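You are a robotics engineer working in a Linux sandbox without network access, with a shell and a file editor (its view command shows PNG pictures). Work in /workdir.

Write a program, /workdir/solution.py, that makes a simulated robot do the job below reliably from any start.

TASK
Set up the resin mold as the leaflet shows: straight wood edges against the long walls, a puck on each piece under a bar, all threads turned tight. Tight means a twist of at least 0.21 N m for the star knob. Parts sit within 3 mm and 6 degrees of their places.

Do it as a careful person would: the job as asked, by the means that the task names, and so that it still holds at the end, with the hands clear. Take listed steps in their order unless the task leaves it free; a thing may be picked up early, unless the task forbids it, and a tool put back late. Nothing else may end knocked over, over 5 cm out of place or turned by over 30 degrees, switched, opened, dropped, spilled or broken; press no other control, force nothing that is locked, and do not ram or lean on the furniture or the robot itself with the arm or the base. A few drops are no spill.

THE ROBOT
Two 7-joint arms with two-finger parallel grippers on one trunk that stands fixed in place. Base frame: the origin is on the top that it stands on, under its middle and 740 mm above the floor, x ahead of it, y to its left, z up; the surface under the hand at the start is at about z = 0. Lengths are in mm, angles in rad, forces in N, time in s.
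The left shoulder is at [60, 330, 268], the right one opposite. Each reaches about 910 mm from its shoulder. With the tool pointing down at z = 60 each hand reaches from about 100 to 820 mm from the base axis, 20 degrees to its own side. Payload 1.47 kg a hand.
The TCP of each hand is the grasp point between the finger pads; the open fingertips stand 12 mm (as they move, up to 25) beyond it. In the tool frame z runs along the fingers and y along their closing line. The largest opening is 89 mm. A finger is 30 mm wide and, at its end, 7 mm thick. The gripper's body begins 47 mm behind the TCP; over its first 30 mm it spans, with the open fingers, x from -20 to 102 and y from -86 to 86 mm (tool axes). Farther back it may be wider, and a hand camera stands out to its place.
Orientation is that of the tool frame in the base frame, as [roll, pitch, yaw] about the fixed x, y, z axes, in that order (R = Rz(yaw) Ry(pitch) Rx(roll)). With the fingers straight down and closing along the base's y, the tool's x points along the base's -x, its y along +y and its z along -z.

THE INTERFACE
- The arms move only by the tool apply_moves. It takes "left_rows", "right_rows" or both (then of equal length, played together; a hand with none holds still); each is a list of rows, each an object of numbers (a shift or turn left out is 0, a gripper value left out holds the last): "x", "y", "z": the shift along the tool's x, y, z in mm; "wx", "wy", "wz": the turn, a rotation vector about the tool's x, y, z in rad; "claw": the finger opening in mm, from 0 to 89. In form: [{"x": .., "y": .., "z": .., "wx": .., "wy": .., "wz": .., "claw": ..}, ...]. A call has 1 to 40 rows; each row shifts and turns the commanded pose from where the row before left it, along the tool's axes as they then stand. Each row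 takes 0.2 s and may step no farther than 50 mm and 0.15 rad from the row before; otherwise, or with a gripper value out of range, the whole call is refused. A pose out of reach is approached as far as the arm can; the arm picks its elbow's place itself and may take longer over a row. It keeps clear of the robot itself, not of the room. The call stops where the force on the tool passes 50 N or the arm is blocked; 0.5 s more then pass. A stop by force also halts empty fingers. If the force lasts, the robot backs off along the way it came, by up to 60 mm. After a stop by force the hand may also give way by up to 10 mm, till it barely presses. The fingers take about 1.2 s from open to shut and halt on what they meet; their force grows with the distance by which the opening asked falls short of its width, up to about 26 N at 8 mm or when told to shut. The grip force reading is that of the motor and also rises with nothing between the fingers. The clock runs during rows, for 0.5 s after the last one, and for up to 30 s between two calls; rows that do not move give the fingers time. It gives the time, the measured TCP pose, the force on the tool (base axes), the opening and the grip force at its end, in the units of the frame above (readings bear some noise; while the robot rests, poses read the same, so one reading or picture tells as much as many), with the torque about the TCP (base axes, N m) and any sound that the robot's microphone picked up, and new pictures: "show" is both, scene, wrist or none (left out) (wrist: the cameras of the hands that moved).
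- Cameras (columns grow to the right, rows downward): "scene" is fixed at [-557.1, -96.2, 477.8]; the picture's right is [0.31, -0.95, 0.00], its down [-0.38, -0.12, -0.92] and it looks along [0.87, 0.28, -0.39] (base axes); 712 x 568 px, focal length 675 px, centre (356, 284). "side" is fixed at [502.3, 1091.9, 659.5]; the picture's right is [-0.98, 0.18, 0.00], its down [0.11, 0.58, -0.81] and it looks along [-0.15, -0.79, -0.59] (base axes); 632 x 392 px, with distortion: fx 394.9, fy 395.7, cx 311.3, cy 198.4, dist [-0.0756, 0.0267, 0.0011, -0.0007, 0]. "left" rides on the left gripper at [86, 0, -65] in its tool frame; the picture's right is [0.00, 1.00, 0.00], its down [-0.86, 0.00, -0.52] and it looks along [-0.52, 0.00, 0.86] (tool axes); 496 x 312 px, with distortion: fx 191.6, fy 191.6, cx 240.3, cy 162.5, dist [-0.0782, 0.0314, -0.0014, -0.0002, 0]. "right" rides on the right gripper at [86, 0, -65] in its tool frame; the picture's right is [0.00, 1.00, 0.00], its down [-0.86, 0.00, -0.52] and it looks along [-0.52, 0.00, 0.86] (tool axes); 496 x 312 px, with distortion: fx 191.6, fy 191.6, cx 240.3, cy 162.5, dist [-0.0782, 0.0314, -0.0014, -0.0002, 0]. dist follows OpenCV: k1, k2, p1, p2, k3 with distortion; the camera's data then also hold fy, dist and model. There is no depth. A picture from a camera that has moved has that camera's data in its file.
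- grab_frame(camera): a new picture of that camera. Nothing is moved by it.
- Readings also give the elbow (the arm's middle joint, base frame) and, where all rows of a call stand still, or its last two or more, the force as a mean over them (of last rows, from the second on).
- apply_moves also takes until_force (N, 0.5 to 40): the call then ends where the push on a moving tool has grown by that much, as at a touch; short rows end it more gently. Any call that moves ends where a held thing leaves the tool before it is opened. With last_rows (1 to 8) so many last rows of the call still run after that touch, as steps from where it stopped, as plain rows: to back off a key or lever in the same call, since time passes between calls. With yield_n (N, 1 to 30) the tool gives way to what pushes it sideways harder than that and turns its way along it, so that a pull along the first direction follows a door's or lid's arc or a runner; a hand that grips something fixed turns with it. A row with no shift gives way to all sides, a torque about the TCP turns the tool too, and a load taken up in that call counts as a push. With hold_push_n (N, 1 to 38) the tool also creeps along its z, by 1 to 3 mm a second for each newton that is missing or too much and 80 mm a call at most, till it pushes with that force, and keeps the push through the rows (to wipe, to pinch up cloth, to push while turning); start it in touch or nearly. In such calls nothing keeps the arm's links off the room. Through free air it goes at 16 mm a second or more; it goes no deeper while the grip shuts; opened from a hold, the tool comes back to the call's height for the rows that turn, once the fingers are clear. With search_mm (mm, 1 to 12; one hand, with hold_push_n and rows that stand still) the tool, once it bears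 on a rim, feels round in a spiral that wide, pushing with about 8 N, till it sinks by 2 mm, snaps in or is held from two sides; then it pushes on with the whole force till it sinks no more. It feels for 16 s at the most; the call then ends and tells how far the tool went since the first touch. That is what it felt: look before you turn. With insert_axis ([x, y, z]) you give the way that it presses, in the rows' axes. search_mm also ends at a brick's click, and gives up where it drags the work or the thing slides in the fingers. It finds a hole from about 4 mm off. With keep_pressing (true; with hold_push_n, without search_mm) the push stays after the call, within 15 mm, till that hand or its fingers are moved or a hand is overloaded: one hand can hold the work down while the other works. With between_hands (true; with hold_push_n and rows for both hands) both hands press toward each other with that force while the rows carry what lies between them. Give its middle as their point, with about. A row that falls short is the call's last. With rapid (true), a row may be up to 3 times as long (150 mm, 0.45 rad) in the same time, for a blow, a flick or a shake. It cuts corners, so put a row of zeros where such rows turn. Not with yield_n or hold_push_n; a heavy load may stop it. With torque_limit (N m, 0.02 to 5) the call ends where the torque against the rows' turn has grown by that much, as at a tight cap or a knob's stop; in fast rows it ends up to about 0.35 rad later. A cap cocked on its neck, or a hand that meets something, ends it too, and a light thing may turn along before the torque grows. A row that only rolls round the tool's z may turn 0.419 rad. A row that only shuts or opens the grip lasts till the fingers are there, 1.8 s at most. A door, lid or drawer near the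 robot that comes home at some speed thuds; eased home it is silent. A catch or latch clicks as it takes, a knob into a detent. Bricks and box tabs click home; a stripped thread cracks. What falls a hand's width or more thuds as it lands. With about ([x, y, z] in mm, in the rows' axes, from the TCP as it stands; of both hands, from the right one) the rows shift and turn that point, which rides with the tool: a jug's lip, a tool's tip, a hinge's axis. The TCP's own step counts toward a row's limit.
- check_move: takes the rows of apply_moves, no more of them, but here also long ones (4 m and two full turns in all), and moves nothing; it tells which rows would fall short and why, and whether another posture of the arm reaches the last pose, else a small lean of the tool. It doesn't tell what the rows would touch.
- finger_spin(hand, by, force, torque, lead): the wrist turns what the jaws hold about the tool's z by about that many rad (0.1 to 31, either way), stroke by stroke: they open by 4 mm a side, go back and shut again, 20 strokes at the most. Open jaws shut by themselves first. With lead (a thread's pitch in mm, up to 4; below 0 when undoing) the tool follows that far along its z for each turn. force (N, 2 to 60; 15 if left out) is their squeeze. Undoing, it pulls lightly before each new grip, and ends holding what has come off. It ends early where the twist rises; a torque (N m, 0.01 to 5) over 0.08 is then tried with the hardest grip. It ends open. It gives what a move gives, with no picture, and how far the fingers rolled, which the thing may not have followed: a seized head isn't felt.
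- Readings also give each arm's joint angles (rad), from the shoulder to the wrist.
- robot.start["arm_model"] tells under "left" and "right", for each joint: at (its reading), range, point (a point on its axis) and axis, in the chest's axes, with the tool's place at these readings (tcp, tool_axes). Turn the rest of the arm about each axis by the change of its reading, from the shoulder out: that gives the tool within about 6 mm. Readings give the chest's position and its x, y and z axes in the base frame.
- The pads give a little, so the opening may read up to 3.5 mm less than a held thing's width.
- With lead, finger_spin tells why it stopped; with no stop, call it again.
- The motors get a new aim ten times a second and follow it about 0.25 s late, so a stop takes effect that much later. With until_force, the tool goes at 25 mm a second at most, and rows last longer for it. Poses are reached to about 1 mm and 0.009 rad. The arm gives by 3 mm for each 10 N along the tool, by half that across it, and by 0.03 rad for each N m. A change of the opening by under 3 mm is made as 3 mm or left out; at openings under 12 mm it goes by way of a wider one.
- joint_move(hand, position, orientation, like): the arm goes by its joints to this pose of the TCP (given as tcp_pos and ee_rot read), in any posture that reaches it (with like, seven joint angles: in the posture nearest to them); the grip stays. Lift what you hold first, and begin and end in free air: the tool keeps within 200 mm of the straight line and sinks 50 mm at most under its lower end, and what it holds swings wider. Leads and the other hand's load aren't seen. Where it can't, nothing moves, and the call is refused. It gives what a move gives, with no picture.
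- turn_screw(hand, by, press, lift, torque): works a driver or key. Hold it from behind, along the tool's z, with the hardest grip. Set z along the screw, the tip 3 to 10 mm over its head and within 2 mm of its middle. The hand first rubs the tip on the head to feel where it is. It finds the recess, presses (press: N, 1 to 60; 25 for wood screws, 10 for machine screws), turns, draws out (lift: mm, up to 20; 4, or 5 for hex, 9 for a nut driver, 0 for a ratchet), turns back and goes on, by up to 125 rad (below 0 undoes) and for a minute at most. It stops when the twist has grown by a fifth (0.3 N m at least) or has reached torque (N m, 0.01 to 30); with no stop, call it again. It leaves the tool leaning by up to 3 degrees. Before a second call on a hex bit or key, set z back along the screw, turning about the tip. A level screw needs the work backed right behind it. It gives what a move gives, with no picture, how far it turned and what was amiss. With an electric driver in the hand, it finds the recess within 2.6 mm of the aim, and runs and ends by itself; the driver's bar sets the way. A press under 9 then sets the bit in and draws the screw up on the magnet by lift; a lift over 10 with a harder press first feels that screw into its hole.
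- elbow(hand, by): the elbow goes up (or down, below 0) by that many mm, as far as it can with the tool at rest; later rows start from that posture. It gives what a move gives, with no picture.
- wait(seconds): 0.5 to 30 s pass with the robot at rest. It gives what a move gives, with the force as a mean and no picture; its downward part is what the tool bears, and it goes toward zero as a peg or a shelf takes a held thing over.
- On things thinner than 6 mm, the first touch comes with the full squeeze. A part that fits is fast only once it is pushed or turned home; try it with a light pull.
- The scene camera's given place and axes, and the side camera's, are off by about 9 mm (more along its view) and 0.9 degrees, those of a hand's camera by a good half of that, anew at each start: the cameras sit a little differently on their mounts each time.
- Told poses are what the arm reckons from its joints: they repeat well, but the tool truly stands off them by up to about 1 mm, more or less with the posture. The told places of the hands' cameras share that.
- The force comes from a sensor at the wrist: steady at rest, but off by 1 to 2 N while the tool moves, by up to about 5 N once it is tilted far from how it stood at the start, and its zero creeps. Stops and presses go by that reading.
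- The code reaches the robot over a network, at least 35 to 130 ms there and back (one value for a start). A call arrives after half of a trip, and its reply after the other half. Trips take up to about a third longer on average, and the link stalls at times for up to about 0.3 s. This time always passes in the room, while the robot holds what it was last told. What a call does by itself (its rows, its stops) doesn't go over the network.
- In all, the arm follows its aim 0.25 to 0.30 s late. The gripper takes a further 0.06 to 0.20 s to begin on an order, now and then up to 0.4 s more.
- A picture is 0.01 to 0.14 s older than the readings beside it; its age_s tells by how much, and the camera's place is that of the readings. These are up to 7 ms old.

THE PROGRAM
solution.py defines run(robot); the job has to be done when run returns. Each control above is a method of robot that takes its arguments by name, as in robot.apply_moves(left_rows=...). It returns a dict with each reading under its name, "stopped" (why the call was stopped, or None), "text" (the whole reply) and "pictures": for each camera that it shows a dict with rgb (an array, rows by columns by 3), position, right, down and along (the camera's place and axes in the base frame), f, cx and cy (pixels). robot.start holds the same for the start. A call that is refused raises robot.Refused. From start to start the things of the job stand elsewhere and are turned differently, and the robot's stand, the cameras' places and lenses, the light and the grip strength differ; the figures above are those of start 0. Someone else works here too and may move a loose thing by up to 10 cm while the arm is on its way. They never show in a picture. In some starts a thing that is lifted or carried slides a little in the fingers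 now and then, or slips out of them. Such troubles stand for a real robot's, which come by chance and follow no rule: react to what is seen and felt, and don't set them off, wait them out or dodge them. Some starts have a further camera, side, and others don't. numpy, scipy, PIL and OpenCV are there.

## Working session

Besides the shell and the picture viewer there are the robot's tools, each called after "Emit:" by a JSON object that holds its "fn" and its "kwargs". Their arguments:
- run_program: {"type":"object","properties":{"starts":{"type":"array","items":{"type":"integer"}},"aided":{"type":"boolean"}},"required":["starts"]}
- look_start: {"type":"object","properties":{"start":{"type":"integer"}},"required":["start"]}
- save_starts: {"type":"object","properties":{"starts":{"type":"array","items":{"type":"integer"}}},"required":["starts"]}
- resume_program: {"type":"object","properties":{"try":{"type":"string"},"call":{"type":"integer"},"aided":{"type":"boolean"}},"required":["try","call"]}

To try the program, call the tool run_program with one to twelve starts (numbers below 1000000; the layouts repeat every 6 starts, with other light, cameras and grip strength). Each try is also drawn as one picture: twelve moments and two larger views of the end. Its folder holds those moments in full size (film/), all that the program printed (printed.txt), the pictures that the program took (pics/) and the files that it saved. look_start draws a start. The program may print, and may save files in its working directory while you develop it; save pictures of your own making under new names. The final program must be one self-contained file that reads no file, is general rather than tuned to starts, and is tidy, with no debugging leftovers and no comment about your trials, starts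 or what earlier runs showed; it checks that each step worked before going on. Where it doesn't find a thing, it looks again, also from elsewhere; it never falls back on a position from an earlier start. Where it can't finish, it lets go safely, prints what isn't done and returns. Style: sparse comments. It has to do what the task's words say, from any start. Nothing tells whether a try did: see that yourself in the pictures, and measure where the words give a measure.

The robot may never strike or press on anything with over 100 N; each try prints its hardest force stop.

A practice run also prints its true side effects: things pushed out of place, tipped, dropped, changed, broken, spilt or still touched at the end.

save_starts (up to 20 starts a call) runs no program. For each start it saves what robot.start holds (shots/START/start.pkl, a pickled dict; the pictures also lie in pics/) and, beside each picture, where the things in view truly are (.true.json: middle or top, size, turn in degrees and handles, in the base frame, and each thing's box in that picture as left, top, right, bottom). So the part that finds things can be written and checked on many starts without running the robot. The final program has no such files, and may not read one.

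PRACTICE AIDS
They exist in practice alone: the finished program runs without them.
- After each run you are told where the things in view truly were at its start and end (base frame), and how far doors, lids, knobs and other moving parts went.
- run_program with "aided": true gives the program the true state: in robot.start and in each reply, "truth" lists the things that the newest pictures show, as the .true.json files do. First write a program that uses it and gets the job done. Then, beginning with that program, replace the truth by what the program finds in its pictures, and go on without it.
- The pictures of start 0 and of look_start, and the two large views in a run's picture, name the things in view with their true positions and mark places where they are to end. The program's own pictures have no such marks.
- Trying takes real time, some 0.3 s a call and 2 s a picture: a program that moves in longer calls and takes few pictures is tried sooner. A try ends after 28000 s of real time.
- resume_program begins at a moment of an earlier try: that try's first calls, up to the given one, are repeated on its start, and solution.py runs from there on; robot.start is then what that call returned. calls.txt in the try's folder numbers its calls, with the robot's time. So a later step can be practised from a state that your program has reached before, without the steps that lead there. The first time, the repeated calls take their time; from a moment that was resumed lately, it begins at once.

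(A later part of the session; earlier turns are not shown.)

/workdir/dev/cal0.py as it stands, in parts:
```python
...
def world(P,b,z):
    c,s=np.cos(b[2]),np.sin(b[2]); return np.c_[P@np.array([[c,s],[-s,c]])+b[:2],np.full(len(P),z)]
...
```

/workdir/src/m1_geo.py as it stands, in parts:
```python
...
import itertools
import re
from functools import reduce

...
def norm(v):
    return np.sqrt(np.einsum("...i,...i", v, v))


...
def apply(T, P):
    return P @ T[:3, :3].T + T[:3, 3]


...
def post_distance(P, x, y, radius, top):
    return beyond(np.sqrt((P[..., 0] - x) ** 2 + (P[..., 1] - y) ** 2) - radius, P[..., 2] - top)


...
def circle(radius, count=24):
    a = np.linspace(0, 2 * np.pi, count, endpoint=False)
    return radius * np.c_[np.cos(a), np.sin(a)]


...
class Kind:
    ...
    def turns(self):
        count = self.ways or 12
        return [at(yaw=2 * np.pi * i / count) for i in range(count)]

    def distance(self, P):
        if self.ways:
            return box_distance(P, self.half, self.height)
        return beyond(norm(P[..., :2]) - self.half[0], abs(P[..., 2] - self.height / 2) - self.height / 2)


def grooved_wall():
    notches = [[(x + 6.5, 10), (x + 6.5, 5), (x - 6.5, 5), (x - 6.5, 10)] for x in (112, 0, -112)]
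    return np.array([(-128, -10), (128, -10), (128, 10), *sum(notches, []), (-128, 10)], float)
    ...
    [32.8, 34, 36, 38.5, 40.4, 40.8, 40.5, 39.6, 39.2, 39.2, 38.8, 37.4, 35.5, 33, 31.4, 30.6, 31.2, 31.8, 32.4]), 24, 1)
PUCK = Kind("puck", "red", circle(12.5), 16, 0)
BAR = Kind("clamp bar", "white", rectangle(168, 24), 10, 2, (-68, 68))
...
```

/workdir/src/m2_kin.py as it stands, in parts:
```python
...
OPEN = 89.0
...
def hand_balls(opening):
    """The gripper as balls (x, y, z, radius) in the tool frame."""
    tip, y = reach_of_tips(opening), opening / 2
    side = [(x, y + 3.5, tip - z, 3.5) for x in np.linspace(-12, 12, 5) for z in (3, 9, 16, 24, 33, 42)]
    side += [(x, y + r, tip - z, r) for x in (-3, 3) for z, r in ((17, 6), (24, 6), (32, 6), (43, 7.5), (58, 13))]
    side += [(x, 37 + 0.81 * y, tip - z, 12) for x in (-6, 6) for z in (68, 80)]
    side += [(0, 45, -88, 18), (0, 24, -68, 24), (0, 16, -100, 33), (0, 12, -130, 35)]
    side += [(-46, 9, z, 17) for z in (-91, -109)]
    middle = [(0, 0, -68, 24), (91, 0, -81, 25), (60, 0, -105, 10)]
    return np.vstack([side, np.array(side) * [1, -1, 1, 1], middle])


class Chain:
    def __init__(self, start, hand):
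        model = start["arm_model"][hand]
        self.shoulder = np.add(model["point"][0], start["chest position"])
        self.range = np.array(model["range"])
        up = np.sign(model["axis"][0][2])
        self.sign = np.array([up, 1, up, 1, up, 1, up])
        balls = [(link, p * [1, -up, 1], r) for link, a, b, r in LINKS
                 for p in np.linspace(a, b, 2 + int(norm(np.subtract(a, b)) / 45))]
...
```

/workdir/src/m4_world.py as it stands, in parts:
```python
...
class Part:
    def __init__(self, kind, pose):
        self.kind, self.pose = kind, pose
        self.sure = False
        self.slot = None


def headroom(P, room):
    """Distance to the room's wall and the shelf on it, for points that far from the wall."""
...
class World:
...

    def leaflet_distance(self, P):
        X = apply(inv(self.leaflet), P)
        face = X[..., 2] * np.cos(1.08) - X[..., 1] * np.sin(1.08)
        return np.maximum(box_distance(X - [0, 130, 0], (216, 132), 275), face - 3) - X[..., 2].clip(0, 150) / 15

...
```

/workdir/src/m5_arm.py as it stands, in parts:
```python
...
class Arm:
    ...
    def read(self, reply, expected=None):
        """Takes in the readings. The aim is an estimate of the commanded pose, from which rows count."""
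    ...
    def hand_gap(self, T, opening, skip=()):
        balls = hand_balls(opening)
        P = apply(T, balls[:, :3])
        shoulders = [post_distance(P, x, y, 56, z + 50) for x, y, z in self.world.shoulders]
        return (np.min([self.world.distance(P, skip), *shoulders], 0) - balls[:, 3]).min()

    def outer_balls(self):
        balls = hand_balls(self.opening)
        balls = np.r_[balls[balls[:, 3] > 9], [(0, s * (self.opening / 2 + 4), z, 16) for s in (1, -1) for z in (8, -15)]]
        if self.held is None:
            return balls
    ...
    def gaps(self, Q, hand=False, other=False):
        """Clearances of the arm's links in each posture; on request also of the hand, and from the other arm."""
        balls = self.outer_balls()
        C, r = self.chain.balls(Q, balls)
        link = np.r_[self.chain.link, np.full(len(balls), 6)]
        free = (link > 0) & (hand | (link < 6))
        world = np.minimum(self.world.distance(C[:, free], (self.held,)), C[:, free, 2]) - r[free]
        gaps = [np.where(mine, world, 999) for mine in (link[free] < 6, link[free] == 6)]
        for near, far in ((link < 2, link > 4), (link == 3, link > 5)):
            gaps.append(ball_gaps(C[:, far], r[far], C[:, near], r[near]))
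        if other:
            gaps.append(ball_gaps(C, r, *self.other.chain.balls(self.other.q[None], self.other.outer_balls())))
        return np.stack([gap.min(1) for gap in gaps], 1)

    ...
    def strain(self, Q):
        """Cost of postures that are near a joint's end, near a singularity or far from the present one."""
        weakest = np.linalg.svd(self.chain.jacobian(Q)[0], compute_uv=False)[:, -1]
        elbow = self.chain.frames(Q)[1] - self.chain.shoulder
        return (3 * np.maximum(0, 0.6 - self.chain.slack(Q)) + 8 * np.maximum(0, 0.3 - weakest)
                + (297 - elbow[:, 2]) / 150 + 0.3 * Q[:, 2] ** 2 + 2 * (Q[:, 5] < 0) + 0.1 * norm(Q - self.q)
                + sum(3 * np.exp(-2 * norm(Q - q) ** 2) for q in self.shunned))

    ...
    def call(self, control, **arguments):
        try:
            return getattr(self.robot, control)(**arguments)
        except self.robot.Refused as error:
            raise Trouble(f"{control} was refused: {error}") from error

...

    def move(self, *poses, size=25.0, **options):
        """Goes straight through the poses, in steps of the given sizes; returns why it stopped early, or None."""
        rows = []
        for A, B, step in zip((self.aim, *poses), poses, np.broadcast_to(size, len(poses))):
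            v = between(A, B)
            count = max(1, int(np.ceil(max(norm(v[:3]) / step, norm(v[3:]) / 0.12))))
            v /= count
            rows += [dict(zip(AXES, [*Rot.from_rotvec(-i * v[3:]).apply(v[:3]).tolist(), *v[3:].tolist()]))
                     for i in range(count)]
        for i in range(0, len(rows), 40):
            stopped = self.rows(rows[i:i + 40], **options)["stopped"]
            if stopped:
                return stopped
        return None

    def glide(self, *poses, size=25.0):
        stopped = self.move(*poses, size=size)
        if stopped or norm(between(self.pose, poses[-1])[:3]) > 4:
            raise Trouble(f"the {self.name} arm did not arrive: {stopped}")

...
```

```bash
cd /workdir; ls runs/021_start57 | head -50; cat runs/021_start55/log.txt | tail -40; tail -30 runs/021_start55/trace.txt | cut -c1-330
```

```text
calls.txt
film
film.png
log.txt
pics
pics.pkl
printed.txt
solution.py
state103.pkl
state121.pkl
state139.pkl
state163.pkl
state186.pkl
state209.pkl
state222.pkl
state245.pkl
state262.pkl
state281.pkl
state300.pkl
state320.pkl
state354.pkl
state372.pkl
state407.pkl
state459.pkl
state49.pkl
state498.pkl
state67.pkl
state85.pkl
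trace.txt
c200 p59 left 4.05
c206 p59 push False [-1.0 0.8 0.0|-1 -2 -0]
c209 p60 base [0.3 -0.1 0.2|0 -0 -2] 309 [0.45 0.21]
c209 p60 free z [0.7 0.3 0.4|0 10 -1]
c209 p60 left at [1.6 1.3 0.0|0 0 -3] 94 [1 1 0]
c209 p60 @
c209 p60 maple piece right [201 -10] -> [354 91] slot 0.50 1.50 3.50 [0.99 0.07 0.15 2.63 -0.02 0.45 0.36] [-0.07 0.67 1 2.09 -0.8 0.82 -2.43]
c220 p63 held [-0.1 0.2 -0.0|-0 -0 1] 65 [1.1 0.3 -0.8|-0 -11 -1] 76
c220 p63 base [-0.9 -0.6 0.3|0 -0 1] 122 [0.58 0.4]
c220 p63 off [1.1 -0.6 0.0|2 -2 0]
c222 p64 held [-0.0 0.2 0.0|-0 -1 0] 68 [1.1 0.2 -0.8|-0 -11 -0] 75
c222 p64 base [-0.9 -0.2 0.4|-0 -0 1] 99 [0.56 0.39]
c222 p64 off [1.8 1.0 0.0|2 -3 1]
c224 p64 left -0.02
c229 p64 trouble a finger met something beside the maple piece
c235 p66 mold 1.59 [43, 43] [1.3 -2.1 0.0|0 0 -2]
c304 p95 @
c304 p95 maple piece left [69 -112] -> [437 167] slot 0.50 2.90 2.50 [0.33 0.61 1.17 2.33 -0.87 0.75 -0.14] [0.61 0.26 -0.14 2.33 0.07 0.55 1.14]
c316 p98 held [0.3 -0.1 -0.0|0 0 -1] 31 [-1.5 0.3 -1.2|-0 47 7] 84
c316 p98 base [-1.9 2.2 0.0|-0 -0 4] 232 [0.17 0.3]
c316 p98 off [-1.9 -1.7 -0.1|2 -44 -6]
c318 p99 held [0.1 -0.0 -0.0|0 -0 0] 69 [0.2 0.0 0.2|-0 -1 1] 67
c318 p99 base [-0.1 0.5 -0.1|0 -0 -1] 209 [0.14 0.29]
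c318 p99 off [0.8 -1.0 0.0|-1 -5 6]
c320 p99 left -0.25
c326 p99 push False [-0.2 -1.2 0.4|4 -2 -5]
c329 p100 base [-0.2 0.3 -0.0|-0 0 -1] 330 [0.15 0.28]
c329 p100 free z [-0.7 -0.4 0.2|-0 -7 -3]
c329 p100 left at [-0.7 -0.4 0.0|0 0 -2] 95 [1 0.99 0]
c329 p100 @
c329 p100 trouble no hand can take a maple piece
c335 p102 mold 1.58 [46, 47] [1.3 0.9 0.0|0 0 2]
c406 p132 @
c406 p132 trouble no hand can take a maple piece
c412 p134 mold 1.60 [46, 47] [0.1 0.2 0.0|0 0 0]
c482 p164 @
c482 p164 trouble no hand can take a maple piece
c487 p166 mold 1.60 [46, 47] [-0.0 -0.4 0.0|0 0 -0]
c549 p196 @
c549 p196 trouble no hand can take a maple piece
520 t=1031.2 joint_move left {} real=1.5 p=[672.0, 354.8, 191.8] F=[-0.5, -0.8, -0.2] T=[0.13, -0.06, 0.08] w=88.4 g=0.0 q=[-0.27, 0.28, 0.18, 1.96, 0.47, 0.54, -0.98] like=[-0.28, 0.28, 0.19, 1.95, 0.46, 0.55, -0.98]
521 t=1032.0 apply_moves left {'left_rows': 1, 'show': 'wrist'} real=0.8 p=[672.2, 355.7, 191.8] F=[-0.9, -0.7, -0.1] T=[0.13, -0.1, 0.08] w=88.4 g=0.0 q=[-0.27, 0.28, 0.18, 1.95, 0.46, 0.55, -0.98]
522 t=1035.9 joint_move left {} real=2.4 p=[235.4, 367.7, 191.3] F=[0.8, -1.8, -0.6] T=[0.24, 0.14, -0.12] w=88.4 g=0.0 q=[-0.32, -0.66, -0.19, 2.71, 0.15, 1.5, -2.59] like=[-0.36, -0.65, -0.15, 2.71, 0.17, 1.5, -2.61]
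523 t=1036.7 apply_moves left {'left_rows': 1, 'show': 'wrist'} real=0.8 p=[235.6, 367.7, 191.4] F=[0.6, -1.7, -0.5] T=[0.24, 0.12, -0.11] w=88.4 g=0.2 q=[-0.32, -0.66, -0.19, 2.71, 0.15, 1.5, -2.58]
524 t=1039.2 joint_move left {} real=1.5 p=[459.6, 251.4, 192.0] F=[-0.7, -1.3, -0.2] T=[0.2, -0.08, 0.04] w=88.4 g=0.1 q=[0.05, -0.15, -0.1, 2.36, 0.57, 1.03, -1.94] like=[0.07, -0.15, -0.11, 2.36, 0.57, 1.03, -1.94]
525 t=1040.0 apply_moves left {'left_rows': 1, 'show': 'wrist'} real=0.8 p=[459.7, 251.6, 192.1] F=[-0.5, -1.5, -0.5] T=[0.22, -0.04, 0.03] w=88.4 g=0.1 q=[0.05, -0.15, -0.1, 2.36, 0.57, 1.03, -1.94]
526 t=1042.3 joint_move left {} real=1.3 p=[579.2, 251.2, 191.3] F=[-0.1, -1.5, -0.4] T=[0.2, 0.01, 0.0] w=88.4 g=0.0 q=[-0.11, 0.23, 0.08, 1.91, 0.55, 1.09, -1.89] like=[-0.11, 0.23, 0.08, 1.91, 0.55, 1.08, -1.89]
527 t=1043.1 apply_moves left {'left_rows': 1, 'show': 'wrist'} real=0.8 p=[579.5, 251.8, 191.5] F=[-0.2, -1.5, -0.4] T=[0.21, 0.0, 0.0] w=88.4 g=0.0 q=[-0.11, 0.23, 0.08, 1.92, 0.55, 1.08, -1.89]
528 t=1046.2 joint_move left {} real=1.6 p=[356.4, 247.1, 191.4] F=[0.1, -1.6, -0.4] T=[0.22, 0.03, -0.07] w=88.4 g=0.2 q=[-0.03, -0.32, 0.0, 2.49, 0.44, 1.28, -2.31] like=[-0.04, -0.32, 0.01, 2.49, 0.44, 1.28, -2.32]
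529 t=1047.0 apply_moves left {'left_rows': 1, 'show': 'wrist'} real=0.7 p=[356.4, 247.2, 191.4] F=[0.2, -1.7, -0.1] T=[0.26, 0.03, -0.08] w=88.4 g=0.1 q=[-0.03, -0.32, 0.0, 2.49, 0.44, 1.28, -2.31]
530 t=1051.6 joint_move left {} real=2.7 p=[792.8, 564.0, 190.9] F=[-0.6, -0.9, 0.6] T=[0.1, -0.02, 0.04] w=88.4 g=0.0 q=[-0.22, 0.78, -0.1, 1.21, -0.08, 0.67, 0.29] like=[-0.24, 0.77, -0.07, 1.22, -0.11, 0.67, 0.31]
531 t=1052.4 apply_moves left {'left_rows': 1, 'show': 'wrist'} real=0.8 p=[792.7, 563.9, 191.1] F=[-0.6, -0.7, 0.6] T=[0.07, -0.04, 0.02] w=88.4 g=0.1 q=[-0.22, 0.78, -0.1, 1.21, -0.08, 0.67, 0.29]
532 t=1054.8 joint_move left {} real=1.3 p=[788.6, 460.0, 191.2] F=[-0.9, -0.8, 0.2] T=[0.13, -0.08, 0.06] w=88.4 g=0.0 q=[-0.25, 0.65, 0.08, 1.42, 0.08, 0.58, -0.26] like=[-0.25, 0.65, 0.08, 1.42, 0.09, 0.58, -0.26]
533 t=1055.6 apply_moves left {'left_rows': 1, 'show': 'wrist'} real=0.8 p=[788.8, 459.7, 191.5] F=[-0.6, -0.3, 0.2] T=[0.06, -0.04, 0.03] w=88.4 g=0.0 q=[-0.25, 0.65, 0.08, 1.42, 0.08, 0.58, -0.26]
534 t=1058.2 joint_move left {} real=1.5 p=[672.4, 235.6, 191.1] F=[-0.9, -1.5, -0.1] T=[0.22, -0.11, 0.13] w=88.4 g=0.1 q=[0.41, 0.29, -0.3, 1.97, 0.58, 0.49, -0.84] like=[0.39, 0.29, -0.28, 1.96, 0.57, 0.5, -0.84]
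535 t=1059.0 apply_moves left {'left_rows': 1, 'show': 'wrist'} real=0.7 p=[672.9, 235.2, 191.1] F=[-1.0, -1.0, -0.1] T=[0.17, -0.11, 0.11] w=88.4 g=0.0 q=[0.41, 0.29, -0.3, 1.96, 0.57, 0.49, -0.84]
536 t=1062.8 joint_move left {} real=2.2 p=[248.2, 236.3, 191.2] F=[1.0, -2.1, -0.5] T=[0.29, 0.19, -0.18] w=88.4 g=0.1 q=[0.21, -0.56, -0.08, 2.66, 0.27, 1.45, -2.55] like=[0.18, -0.57, -0.05, 2.66, 0.28, 1.45, -2.56]
537 t=1063.6 apply_moves left {'left_rows': 1, 'show': 'wrist'} real=0.9 p=[248.6, 236.0, 191.1] F=[0.8, -2.0, -0.2] T=[0.28, 0.13, -0.17] w=88.4 g=0.0 q=[0.21, -0.56, -0.08, 2.66, 0.27, 1.45, -2.55]
538 t=1068.1 joint_move left {} real=2.6 p=[788.6, 339.6, 191.3] F=[-0.3, -0.7, 0.6] T=[0.11, 0.01, 0.06] w=88.4 g=0.0 q=[0.05, 0.6, -0.08, 1.5, 0.09, 0.53, -0.07] like=[0.05, 0.6, -0.08, 1.5, 0.09, 0.54, -0.07]
539 t=1068.9 apply_moves left {'left_rows': 1, 'show': 'wrist'} real=0.7 p=[788.7, 339.6, 191.4] F=[-0.6, -0.9, 0.2] T=[0.14, -0.04, 0.06] w=88.4 g=0.1 q=[0.05, 0.61, -0.08, 1.5, 0.09, 0.54, -0.07]
540 t=1072.3 joint_move left {} real=2.1 p=[378.5, 361.5, 325.3] F=[0.2, -1.5, 0.4] T=[0.24, 0.04, 0.0] w=88.4 g=0.0 q=[-0.09, -0.54, -0.01, 2.26, 0.0, 1.42, -0.07] like=[-0.1, -0.54, 0.0, 2.26, 0.0, 1.42, -0.07]
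541 t=1074.0 joint_move right {} real=1.1 p=[317.0, -82.5, 267.9] F=[0.2, 0.3, 0.1] T=[-0.06, 0.04, -0.02] w=88.7 g=0.0 q=[0.69, -0.24, 0.05, 2.15, 0.03, 1.43, 1.88] like=[0.71, -0.25, 0.04, 2.16, 0.03, 1.42, 1.88]
542 t=1076.5 joint_move right {} real=1.6 p=[188.2, 289.7, 165.0] F=[0.1, 0.1, -0.4] T=[-0.03, 0.03, 0.0] w=88.7 g=0.1 q=[1.14, 0.57, 0.2, 1.49, 0.16, 1.04, 1.75] like=[1.15, 0.57, 0.19, 1.49, 0.16, 1.04, 1.75]
543 t=1078.1 apply_moves right {'right_rows': 1, 'show': 'wrist'} real=1.4 p=[187.1, 289.6, 165.0] F=[0.3, 0.1, -0.1] T=[-0.03, 0.05, 0.0] w=88.7 g=0.1 q=[1.14, 0.56, 0.2, 1.49, 0.16, 1.04, 1.75]
544 t=1081.3 joint_move right {} real=1.9 p=[428.4, 99.3, 191.0] F=[0.1, 0.4, 0.1] T=[-0.07, 0.01, -0.05] w=88.7 g=0.0 q=[0.98, 0.19, -0.0, 2.02, -0.63, 0.73, 1.41] like=[0.98, 0.19, -0.0, 2.02, -0.63, 0.74, 1.41]
545 t=1082.1 apply_moves right {'right_rows': 1, 'show': 'wrist'} real=0.8 p=[428.2, 99.8, 191.0] F=[0.0, 0.3, 0.1] T=[-0.07, 0.01, -0.04] w=88.7 g=0.1 q=[0.98, 0.19, -0.0, 2.02, -0.63, 0.73, 1.41]
546 t=1084.6 joint_move right {} real=1.7 p=[548.5, 100.7, 192.1] F=[-0.2, 0.3, -0.2] T=[-0.08, -0.05, -0.04] w=88.7 g=0.1 q=[0.83, 0.42, -0.03, 1.72, -0.53, 0.72, 1.16] like=[0.82, 0.42, -0.01, 1.72, -0.55, 0.72, 1.17]
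547 t=1085.4 apply_moves right {'right_rows': 1, 'show': 'wrist'} real=0.8 p=[548.0, 100.5, 191.9] F=[-0.1, 0.1, -0.2] T=[-0.05, -0.04, -0.02] w=88.7 g=0.0 q=[0.84, 0.42, -0.03, 1.72, -0.54, 0.71, 1.17]
548 t=1088.4 joint_move right {} real=1.8 p=[307.6, 100.0, 192.0] F=[-0.2, 0.2, -0.4] T=[-0.05, -0.06, -0.03] w=88.7 g=0.1 q=[0.64, 0.03, 0.58, 2.21, -0.67, 0.84, 1.65] like=[0.6, 0.04, 0.61, 2.2, -0.67, 0.84, 1.65]
549 t=1089.2 apply_moves right {'right_rows': 1, 'show': 'wrist'} real=0.8 p=[308.0, 100.2, 192.0] F=[-0.2, 0.3, -0.4] T=[-0.07, -0.06, -0.04] w=88.7 g=0.0 q=[0.64, 0.03, 0.58, 2.2, -0.67, 0.84, 1.64]
```

View /workdir/start0/pics/000_scene.png

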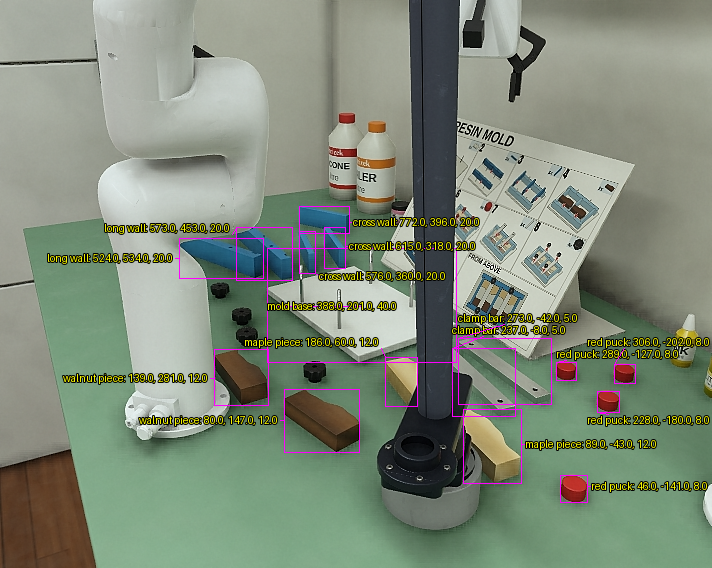

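```bash
cd /workdir; cp -r src src_ctx5; python tools/stats.py 021; cat dev/data.py dev/state.py; grep -h "check_move" runs/022_start0/calls.txt | head -3; grep -rh "would fall" runs/022_start0/printed.txt | head -5
```

```text
long wall 12 tries [(1, 10), (2, 2)] left [-0.2  0.4  0.7] z [-0.9  0.   0.9] x [-0.7 -0.1  1.3] y [-0.5  0.   0.7] yaw 8.0 n 233.0
cross wall 18 tries [(1, 16), (4, 1), (3, 1)] left [-0.6  0.   2.1] z [-1.  -0.5 -0.2] x [0. 0. 0.] y [-1.  -0.   0.6] yaw 9.0 n 83.0
walnut 11 tries [(1, 10), (4, 1)] left [-0.4  0.2  4. ] z [-1.   0.4  1.2] x [-0.6  1.   2.4] y [-1.1  0.3  1.3] yaw 11.0 n 64.0
maple 9 tries [(1, 8), (0, 1)] left [-0.2  0.4  0.5] z [0.  0.6 1.3] x [-2.  -1.5 -0.5] y [-0.4 -0.1  0.4] yaw 8.0 n 95.0
puck 12 tries [(1, 12)] left [-1.8 -0.2  0.9] z [-1.9 -0.8 -0.1] x [-0.7  0.   0.7] y [-1.4  0.4  2.3] yaw 0.0 n 14.0
clamp bar 6 tries [(1, 5), (4, 1)] left [-0.1  0.1  0.3] z [-0.3 -0.1  0.9] x [-0.7  0.2  0.8] y [-0.2  0.   1.3] yaw 4.0 n 165.0
star knob 12 tries [(1, 10), (4, 2)] left [-1.3 -0.5  0.1] z [-0.1  0.5  1. ] x [-0.8 -0.2  0.5] y [-1.1 -0.3  1. ] yaw 0.0 n 22.0
from fake import *
class A:
    def __init__(s,n): s.name=n; s.mount=np.zeros(6); s.green=np.array([115.,140,112]); s.opening=89
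def load(run):
    arms={h:A(h) for h in ('left','right')}; V=[]
    for h,p,w,t,tr in pickle.load(open(f'/workdir/runs/{run}/pics.pkl','rb')):
        if isinstance(tr,dict): arms[h].mount=tr['mount'][h].copy(); arms[h].green=tr['green'][h]
        arms[h].opening=w; V.append(View(p,arms[h])); V[-1].ctx=tr; V[-1].t=t; V[-1].green=arms[h].green
    return V,list(arms.values())
RUNS=['010_start%d'%s for s in (12,33,9,10,32,49)]
def lay(run): return true_parts(truth(int(run.split('start')[1])%6))
np.set_printoptions(precision=3,suppress=True,linewidth=170)
def drawmap(W,V=None,extra=(),k=.5,lo=(-300,-800),hi=(1150,850)):
    c=grid(lo,hi,1/k); P=lifted(c,1.); im=np.zeros(c.shape[:2]+(3,),np.uint8)
    im[W.lookup(W.inset,P,-1)>0]=(60,60,60); im[W.lookup(np.float32(W.bare),P,0)>.5]=(90,150,90)
    if W.clutter is not None:
        h=W.lookup(np.float32((W.clutter<0).sum(2)),P,0); m=h>.3; im[m]=np.c_[np.minimum(255,120+h[m]*8),h[m]*9,h[m]*0]
        im[abs(W.leaflet_distance(P))<2]=(255,255,255); im[abs(c@W.wall[:2]-W.wall[2])<2]=(255,0,255)
    im[abs(W.stand_distance(P))<2]=(200,200,255)
    im=np.ascontiguousarray(im)
    for parts,col in ((extra,(255,255,0)),(W.parts+[Part(BASE,W.base)],(0,255,255))):
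        for p in parts: cv2.polylines(im,[np.int32((apply(p.pose,lifted(p.kind.outline,0))[:,:2]-lo)[:,::-1]*k)],True,col)
    return im.transpose(1,0,2)[::-1]
KINDS={k.name:k for k,_ in STEPS}
def overlay(v,items,reach=3,k=2.5,edges="outline"):
    im=cv2.resize(np.uint8(v.rgb*(0.6+0.4*v.clear[...,None])),None,fx=k,fy=k,interpolation=cv2.INTER_CUBIC)
    for kind,T in items:
        for z in (kind.foot,kind.height):
            for u in v.project(apply(T,lifted(kind.points,z))): cv2.circle(im,np.int32((u+.5)*k-.5+.5).tolist(),0,(255,255,0),1)
        P,u,n=edge_matches(v,kind,T,reach,edges)
        for x in u: cv2.circle(im,np.int32((x+.5)*k-.5+.5).tolist(),1,(255,0,0),-1)
    return im
import pickle
def table(G,robot):
    t={k:v for k,v in G.items() if (isinstance(v,type) and v.__module__==G['__name__']) or type(v).__name__=='Kind'}
    t['robot']=robot
    for i,(k,slots) in enumerate(G['STEPS']):
        for j,s in enumerate(slots): t[f's{i}{j}']=s
    return t
def dump(job,G,path):
    ids={id(v):k for k,v in table(G,job.robot).items()}
    class P(pickle.Pickler):
        def persistent_id(s,o): return ids.get(id(o))
    views,job.views=job.views,[]
    with open(path,'wb') as f: P(f).dump(job)
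    job.views=views
def load(G,robot,path):
    t=table(G,robot)
    class U(pickle.Unpickler):
        def persistent_load(s,k): return t[k]
    return U(open(path,'rb')).load()
3 8.0 s check_move
4 8.0 s check_move
5 8.1 s check_move
{'stopped': None, 'text': "left hand would fall short: row 25, 26, 27, 28, 29, 30, 31, 32, 33, 34, 35, 36, 37, 38, 39, 40 (row 25: the arm would meet the robot's body; short by 5.0 mm and 0.0 rad; no clear posture reaches the last pose from here; it does with the tool turned by [-0.384, 0.349, 0.087] rad about the base axes)", 'left hand would fall short': "row 25, 26, 27, 28, 29, 30, 31, 32, 33, 34, 35, 36, 37, 38, 39, 40 (row 25: the arm would meet the robot's body; short by 5.0 mm and 0.0 rad; no clear posture reaches the last pose from here; it does with the tool turned by [-0.384, 0.349, 0.087] rad about the base axes)"}
```

```bash
cd /workdir; python - <<'EOF'
import re
def sub(f,a,b,n=1):
    s=open(f).read(); assert s.count(a)>=1,(f,a); assert n!=1 or s.count(a)==1,(f,a,s.count(a)); open(f,'w').write(s.replace(a,b))
sub('src/m1_geo.py','import re\n','')
sub('src/m1_geo.py','circle(12.5), 16, 0)','circle(12.5), 16, 0, bevel=0.45)')
sub('src/m4_world.py','''        self.sure = False
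        self.slot = None
''','''        self.sure = False
        self.slot = None  # its place on the mold, once it was let go there
        self.done = False
        self.misfits = 0
''')
sub('src/m4_world.py','''    def leaflet_distance(self, P):''','''    def body_distance(self, P):
        """Distance to the zones about the stand that the robot keeps its open hands out of."""
        d = [post_distance(P, -5, 0, 19, 1000), post_distance(P, 0, 0, 56, 65)]
        for x, y, _ in self.shoulders:
            d += [post_distance(P, x, y, 66, 330), post_distance(P, x, y, 79, 86)]
        return np.min(d, 0)

    def leaflet_distance(self, P):''')
sub('src/m2_kin.py','''    return np.vstack([side, np.array(side) * [1, -1, 1, 1], middle])

''','''    return np.vstack([side, np.array(side) * [1, -1, 1, 1], middle])


def coarse_hand_balls(opening):
    balls = hand_balls(opening)
    return np.r_[balls[balls[:, 3] > 9], [(0, s * (opening / 2 + 4), z, 16) for s in (1, -1) for z in (8, -15)]]


OPEN_HAND = hand_balls(OPEN)

''')
f='src/m5_arm.py'
sub(f,'''        P = apply(T, balls[:, :3])
        shoulders = [post_distance(P, x, y, 56, z + 50) for x, y, z in self.world.shoulders]
        return (np.min([self.world.distance(P, skip), *shoulders], 0) - balls[:, 3]).min()

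    def outer_balls(self):
        balls = hand_balls(self.opening)
        balls = np.r_[balls[balls[:, 3] > 9], [(0, s * (self.opening / 2 + 4), z, 16) for s in (1, -1) for z in (8, -15)]]
''','''        return min((self.world.distance(apply(T, balls[:, :3]), skip) - balls[:, 3]).min(),
                   (self.world.body_distance(apply(T, OPEN_HAND[:, :3])) - OPEN_HAND[:, 3]).min())

    def outer_balls(self):
        balls = coarse_hand_balls(OPEN)
        if self.opening < 60:
            balls = np.r_[balls, [(0, 0, 8, 26)]]
''')
sub(f,'''        gaps = [np.where(mine, world, 999) for mine in (link[free] < 6, link[free] == 6)]
''','''        gaps = [np.where(mine, world, 999) for mine in (link[free] < 6, link[free] == 6)]
        if hand:
            gaps.append(self.world.body_distance(C[:, link == 6]) - r[link == 6] + 12)
''')
sub(f,'''                + sum(3 * np.exp(-2 * norm(Q - q) ** 2) for q in self.shunned))''',
'''                + sum(np.where(norm(Q - q) < 0.3, np.inf, 3 * np.exp(-2 * norm(Q - q) ** 2)) for q in self.shunned))''')
sub(f,'''    def move(self, *poses, size=25.0, **options):
        """Goes straight through the poses, in steps of the given sizes; returns why it stopped early, or None."""
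        rows = []
''','''    def steps(self, poses, size):
        rows = []
''')
sub(f,'''                     for i in range(count)]
        for i in range(0, len(rows), 40):''','''                     for i in range(count)]
        return rows

    def reaches(self, *poses):
        return "fall short" not in self.call("check_move", **{f"{self.name}_rows": self.steps(poses, 20)})["text"]

    def move(self, *poses, size=25.0, **options):
        """Goes straight through the poses, in steps of the given sizes; returns why it stopped early, or None."""
        rows = self.steps(poses, size)
        for i in range(0, len(rows), 40):''')
sub(f,'''    def glide(self, *poses, size=25.0):
        stopped = self.move(*poses, size=size)''','''    def glide(self, *poses, size=25.0, **options):
        stopped = self.move(*poses, size=size, **options)''')
EOF
sed -n '/def travel/,/def look/p' src/m5_arm.py
```

```text
    def travel(self, goal):
        for _ in range(3 * (goal != self.q).any()):
            route = self.route(goal)
            if not route:
                raise Trouble(f"the {self.name} arm finds no free way")
            for q in route:
                T = self.chain.pose(q)
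                reply = self.read(self.call("joint_move", hand=self.name, position=T[:3, 3].tolist(), like=q.tolist(),
                                            orientation=Rot.from_matrix(T[:3, :3]).as_euler("xyz").tolist()))
                if reply["stopped"]:
                    raise Trouble(f"the {self.name} arm was stopped: {reply['stopped']}")
                if abs(self.q - q).max() > 0.35:
                    break
            if norm(between(self.pose, self.chain.pose(goal)) * [1, 1, 1, 100, 100, 100]) < 5:
                return
        if (goal != self.q).any():
            self.shunned.append(goal)
            raise Trouble(f"the {self.name} arm did not arrive")

    def look(self):
```

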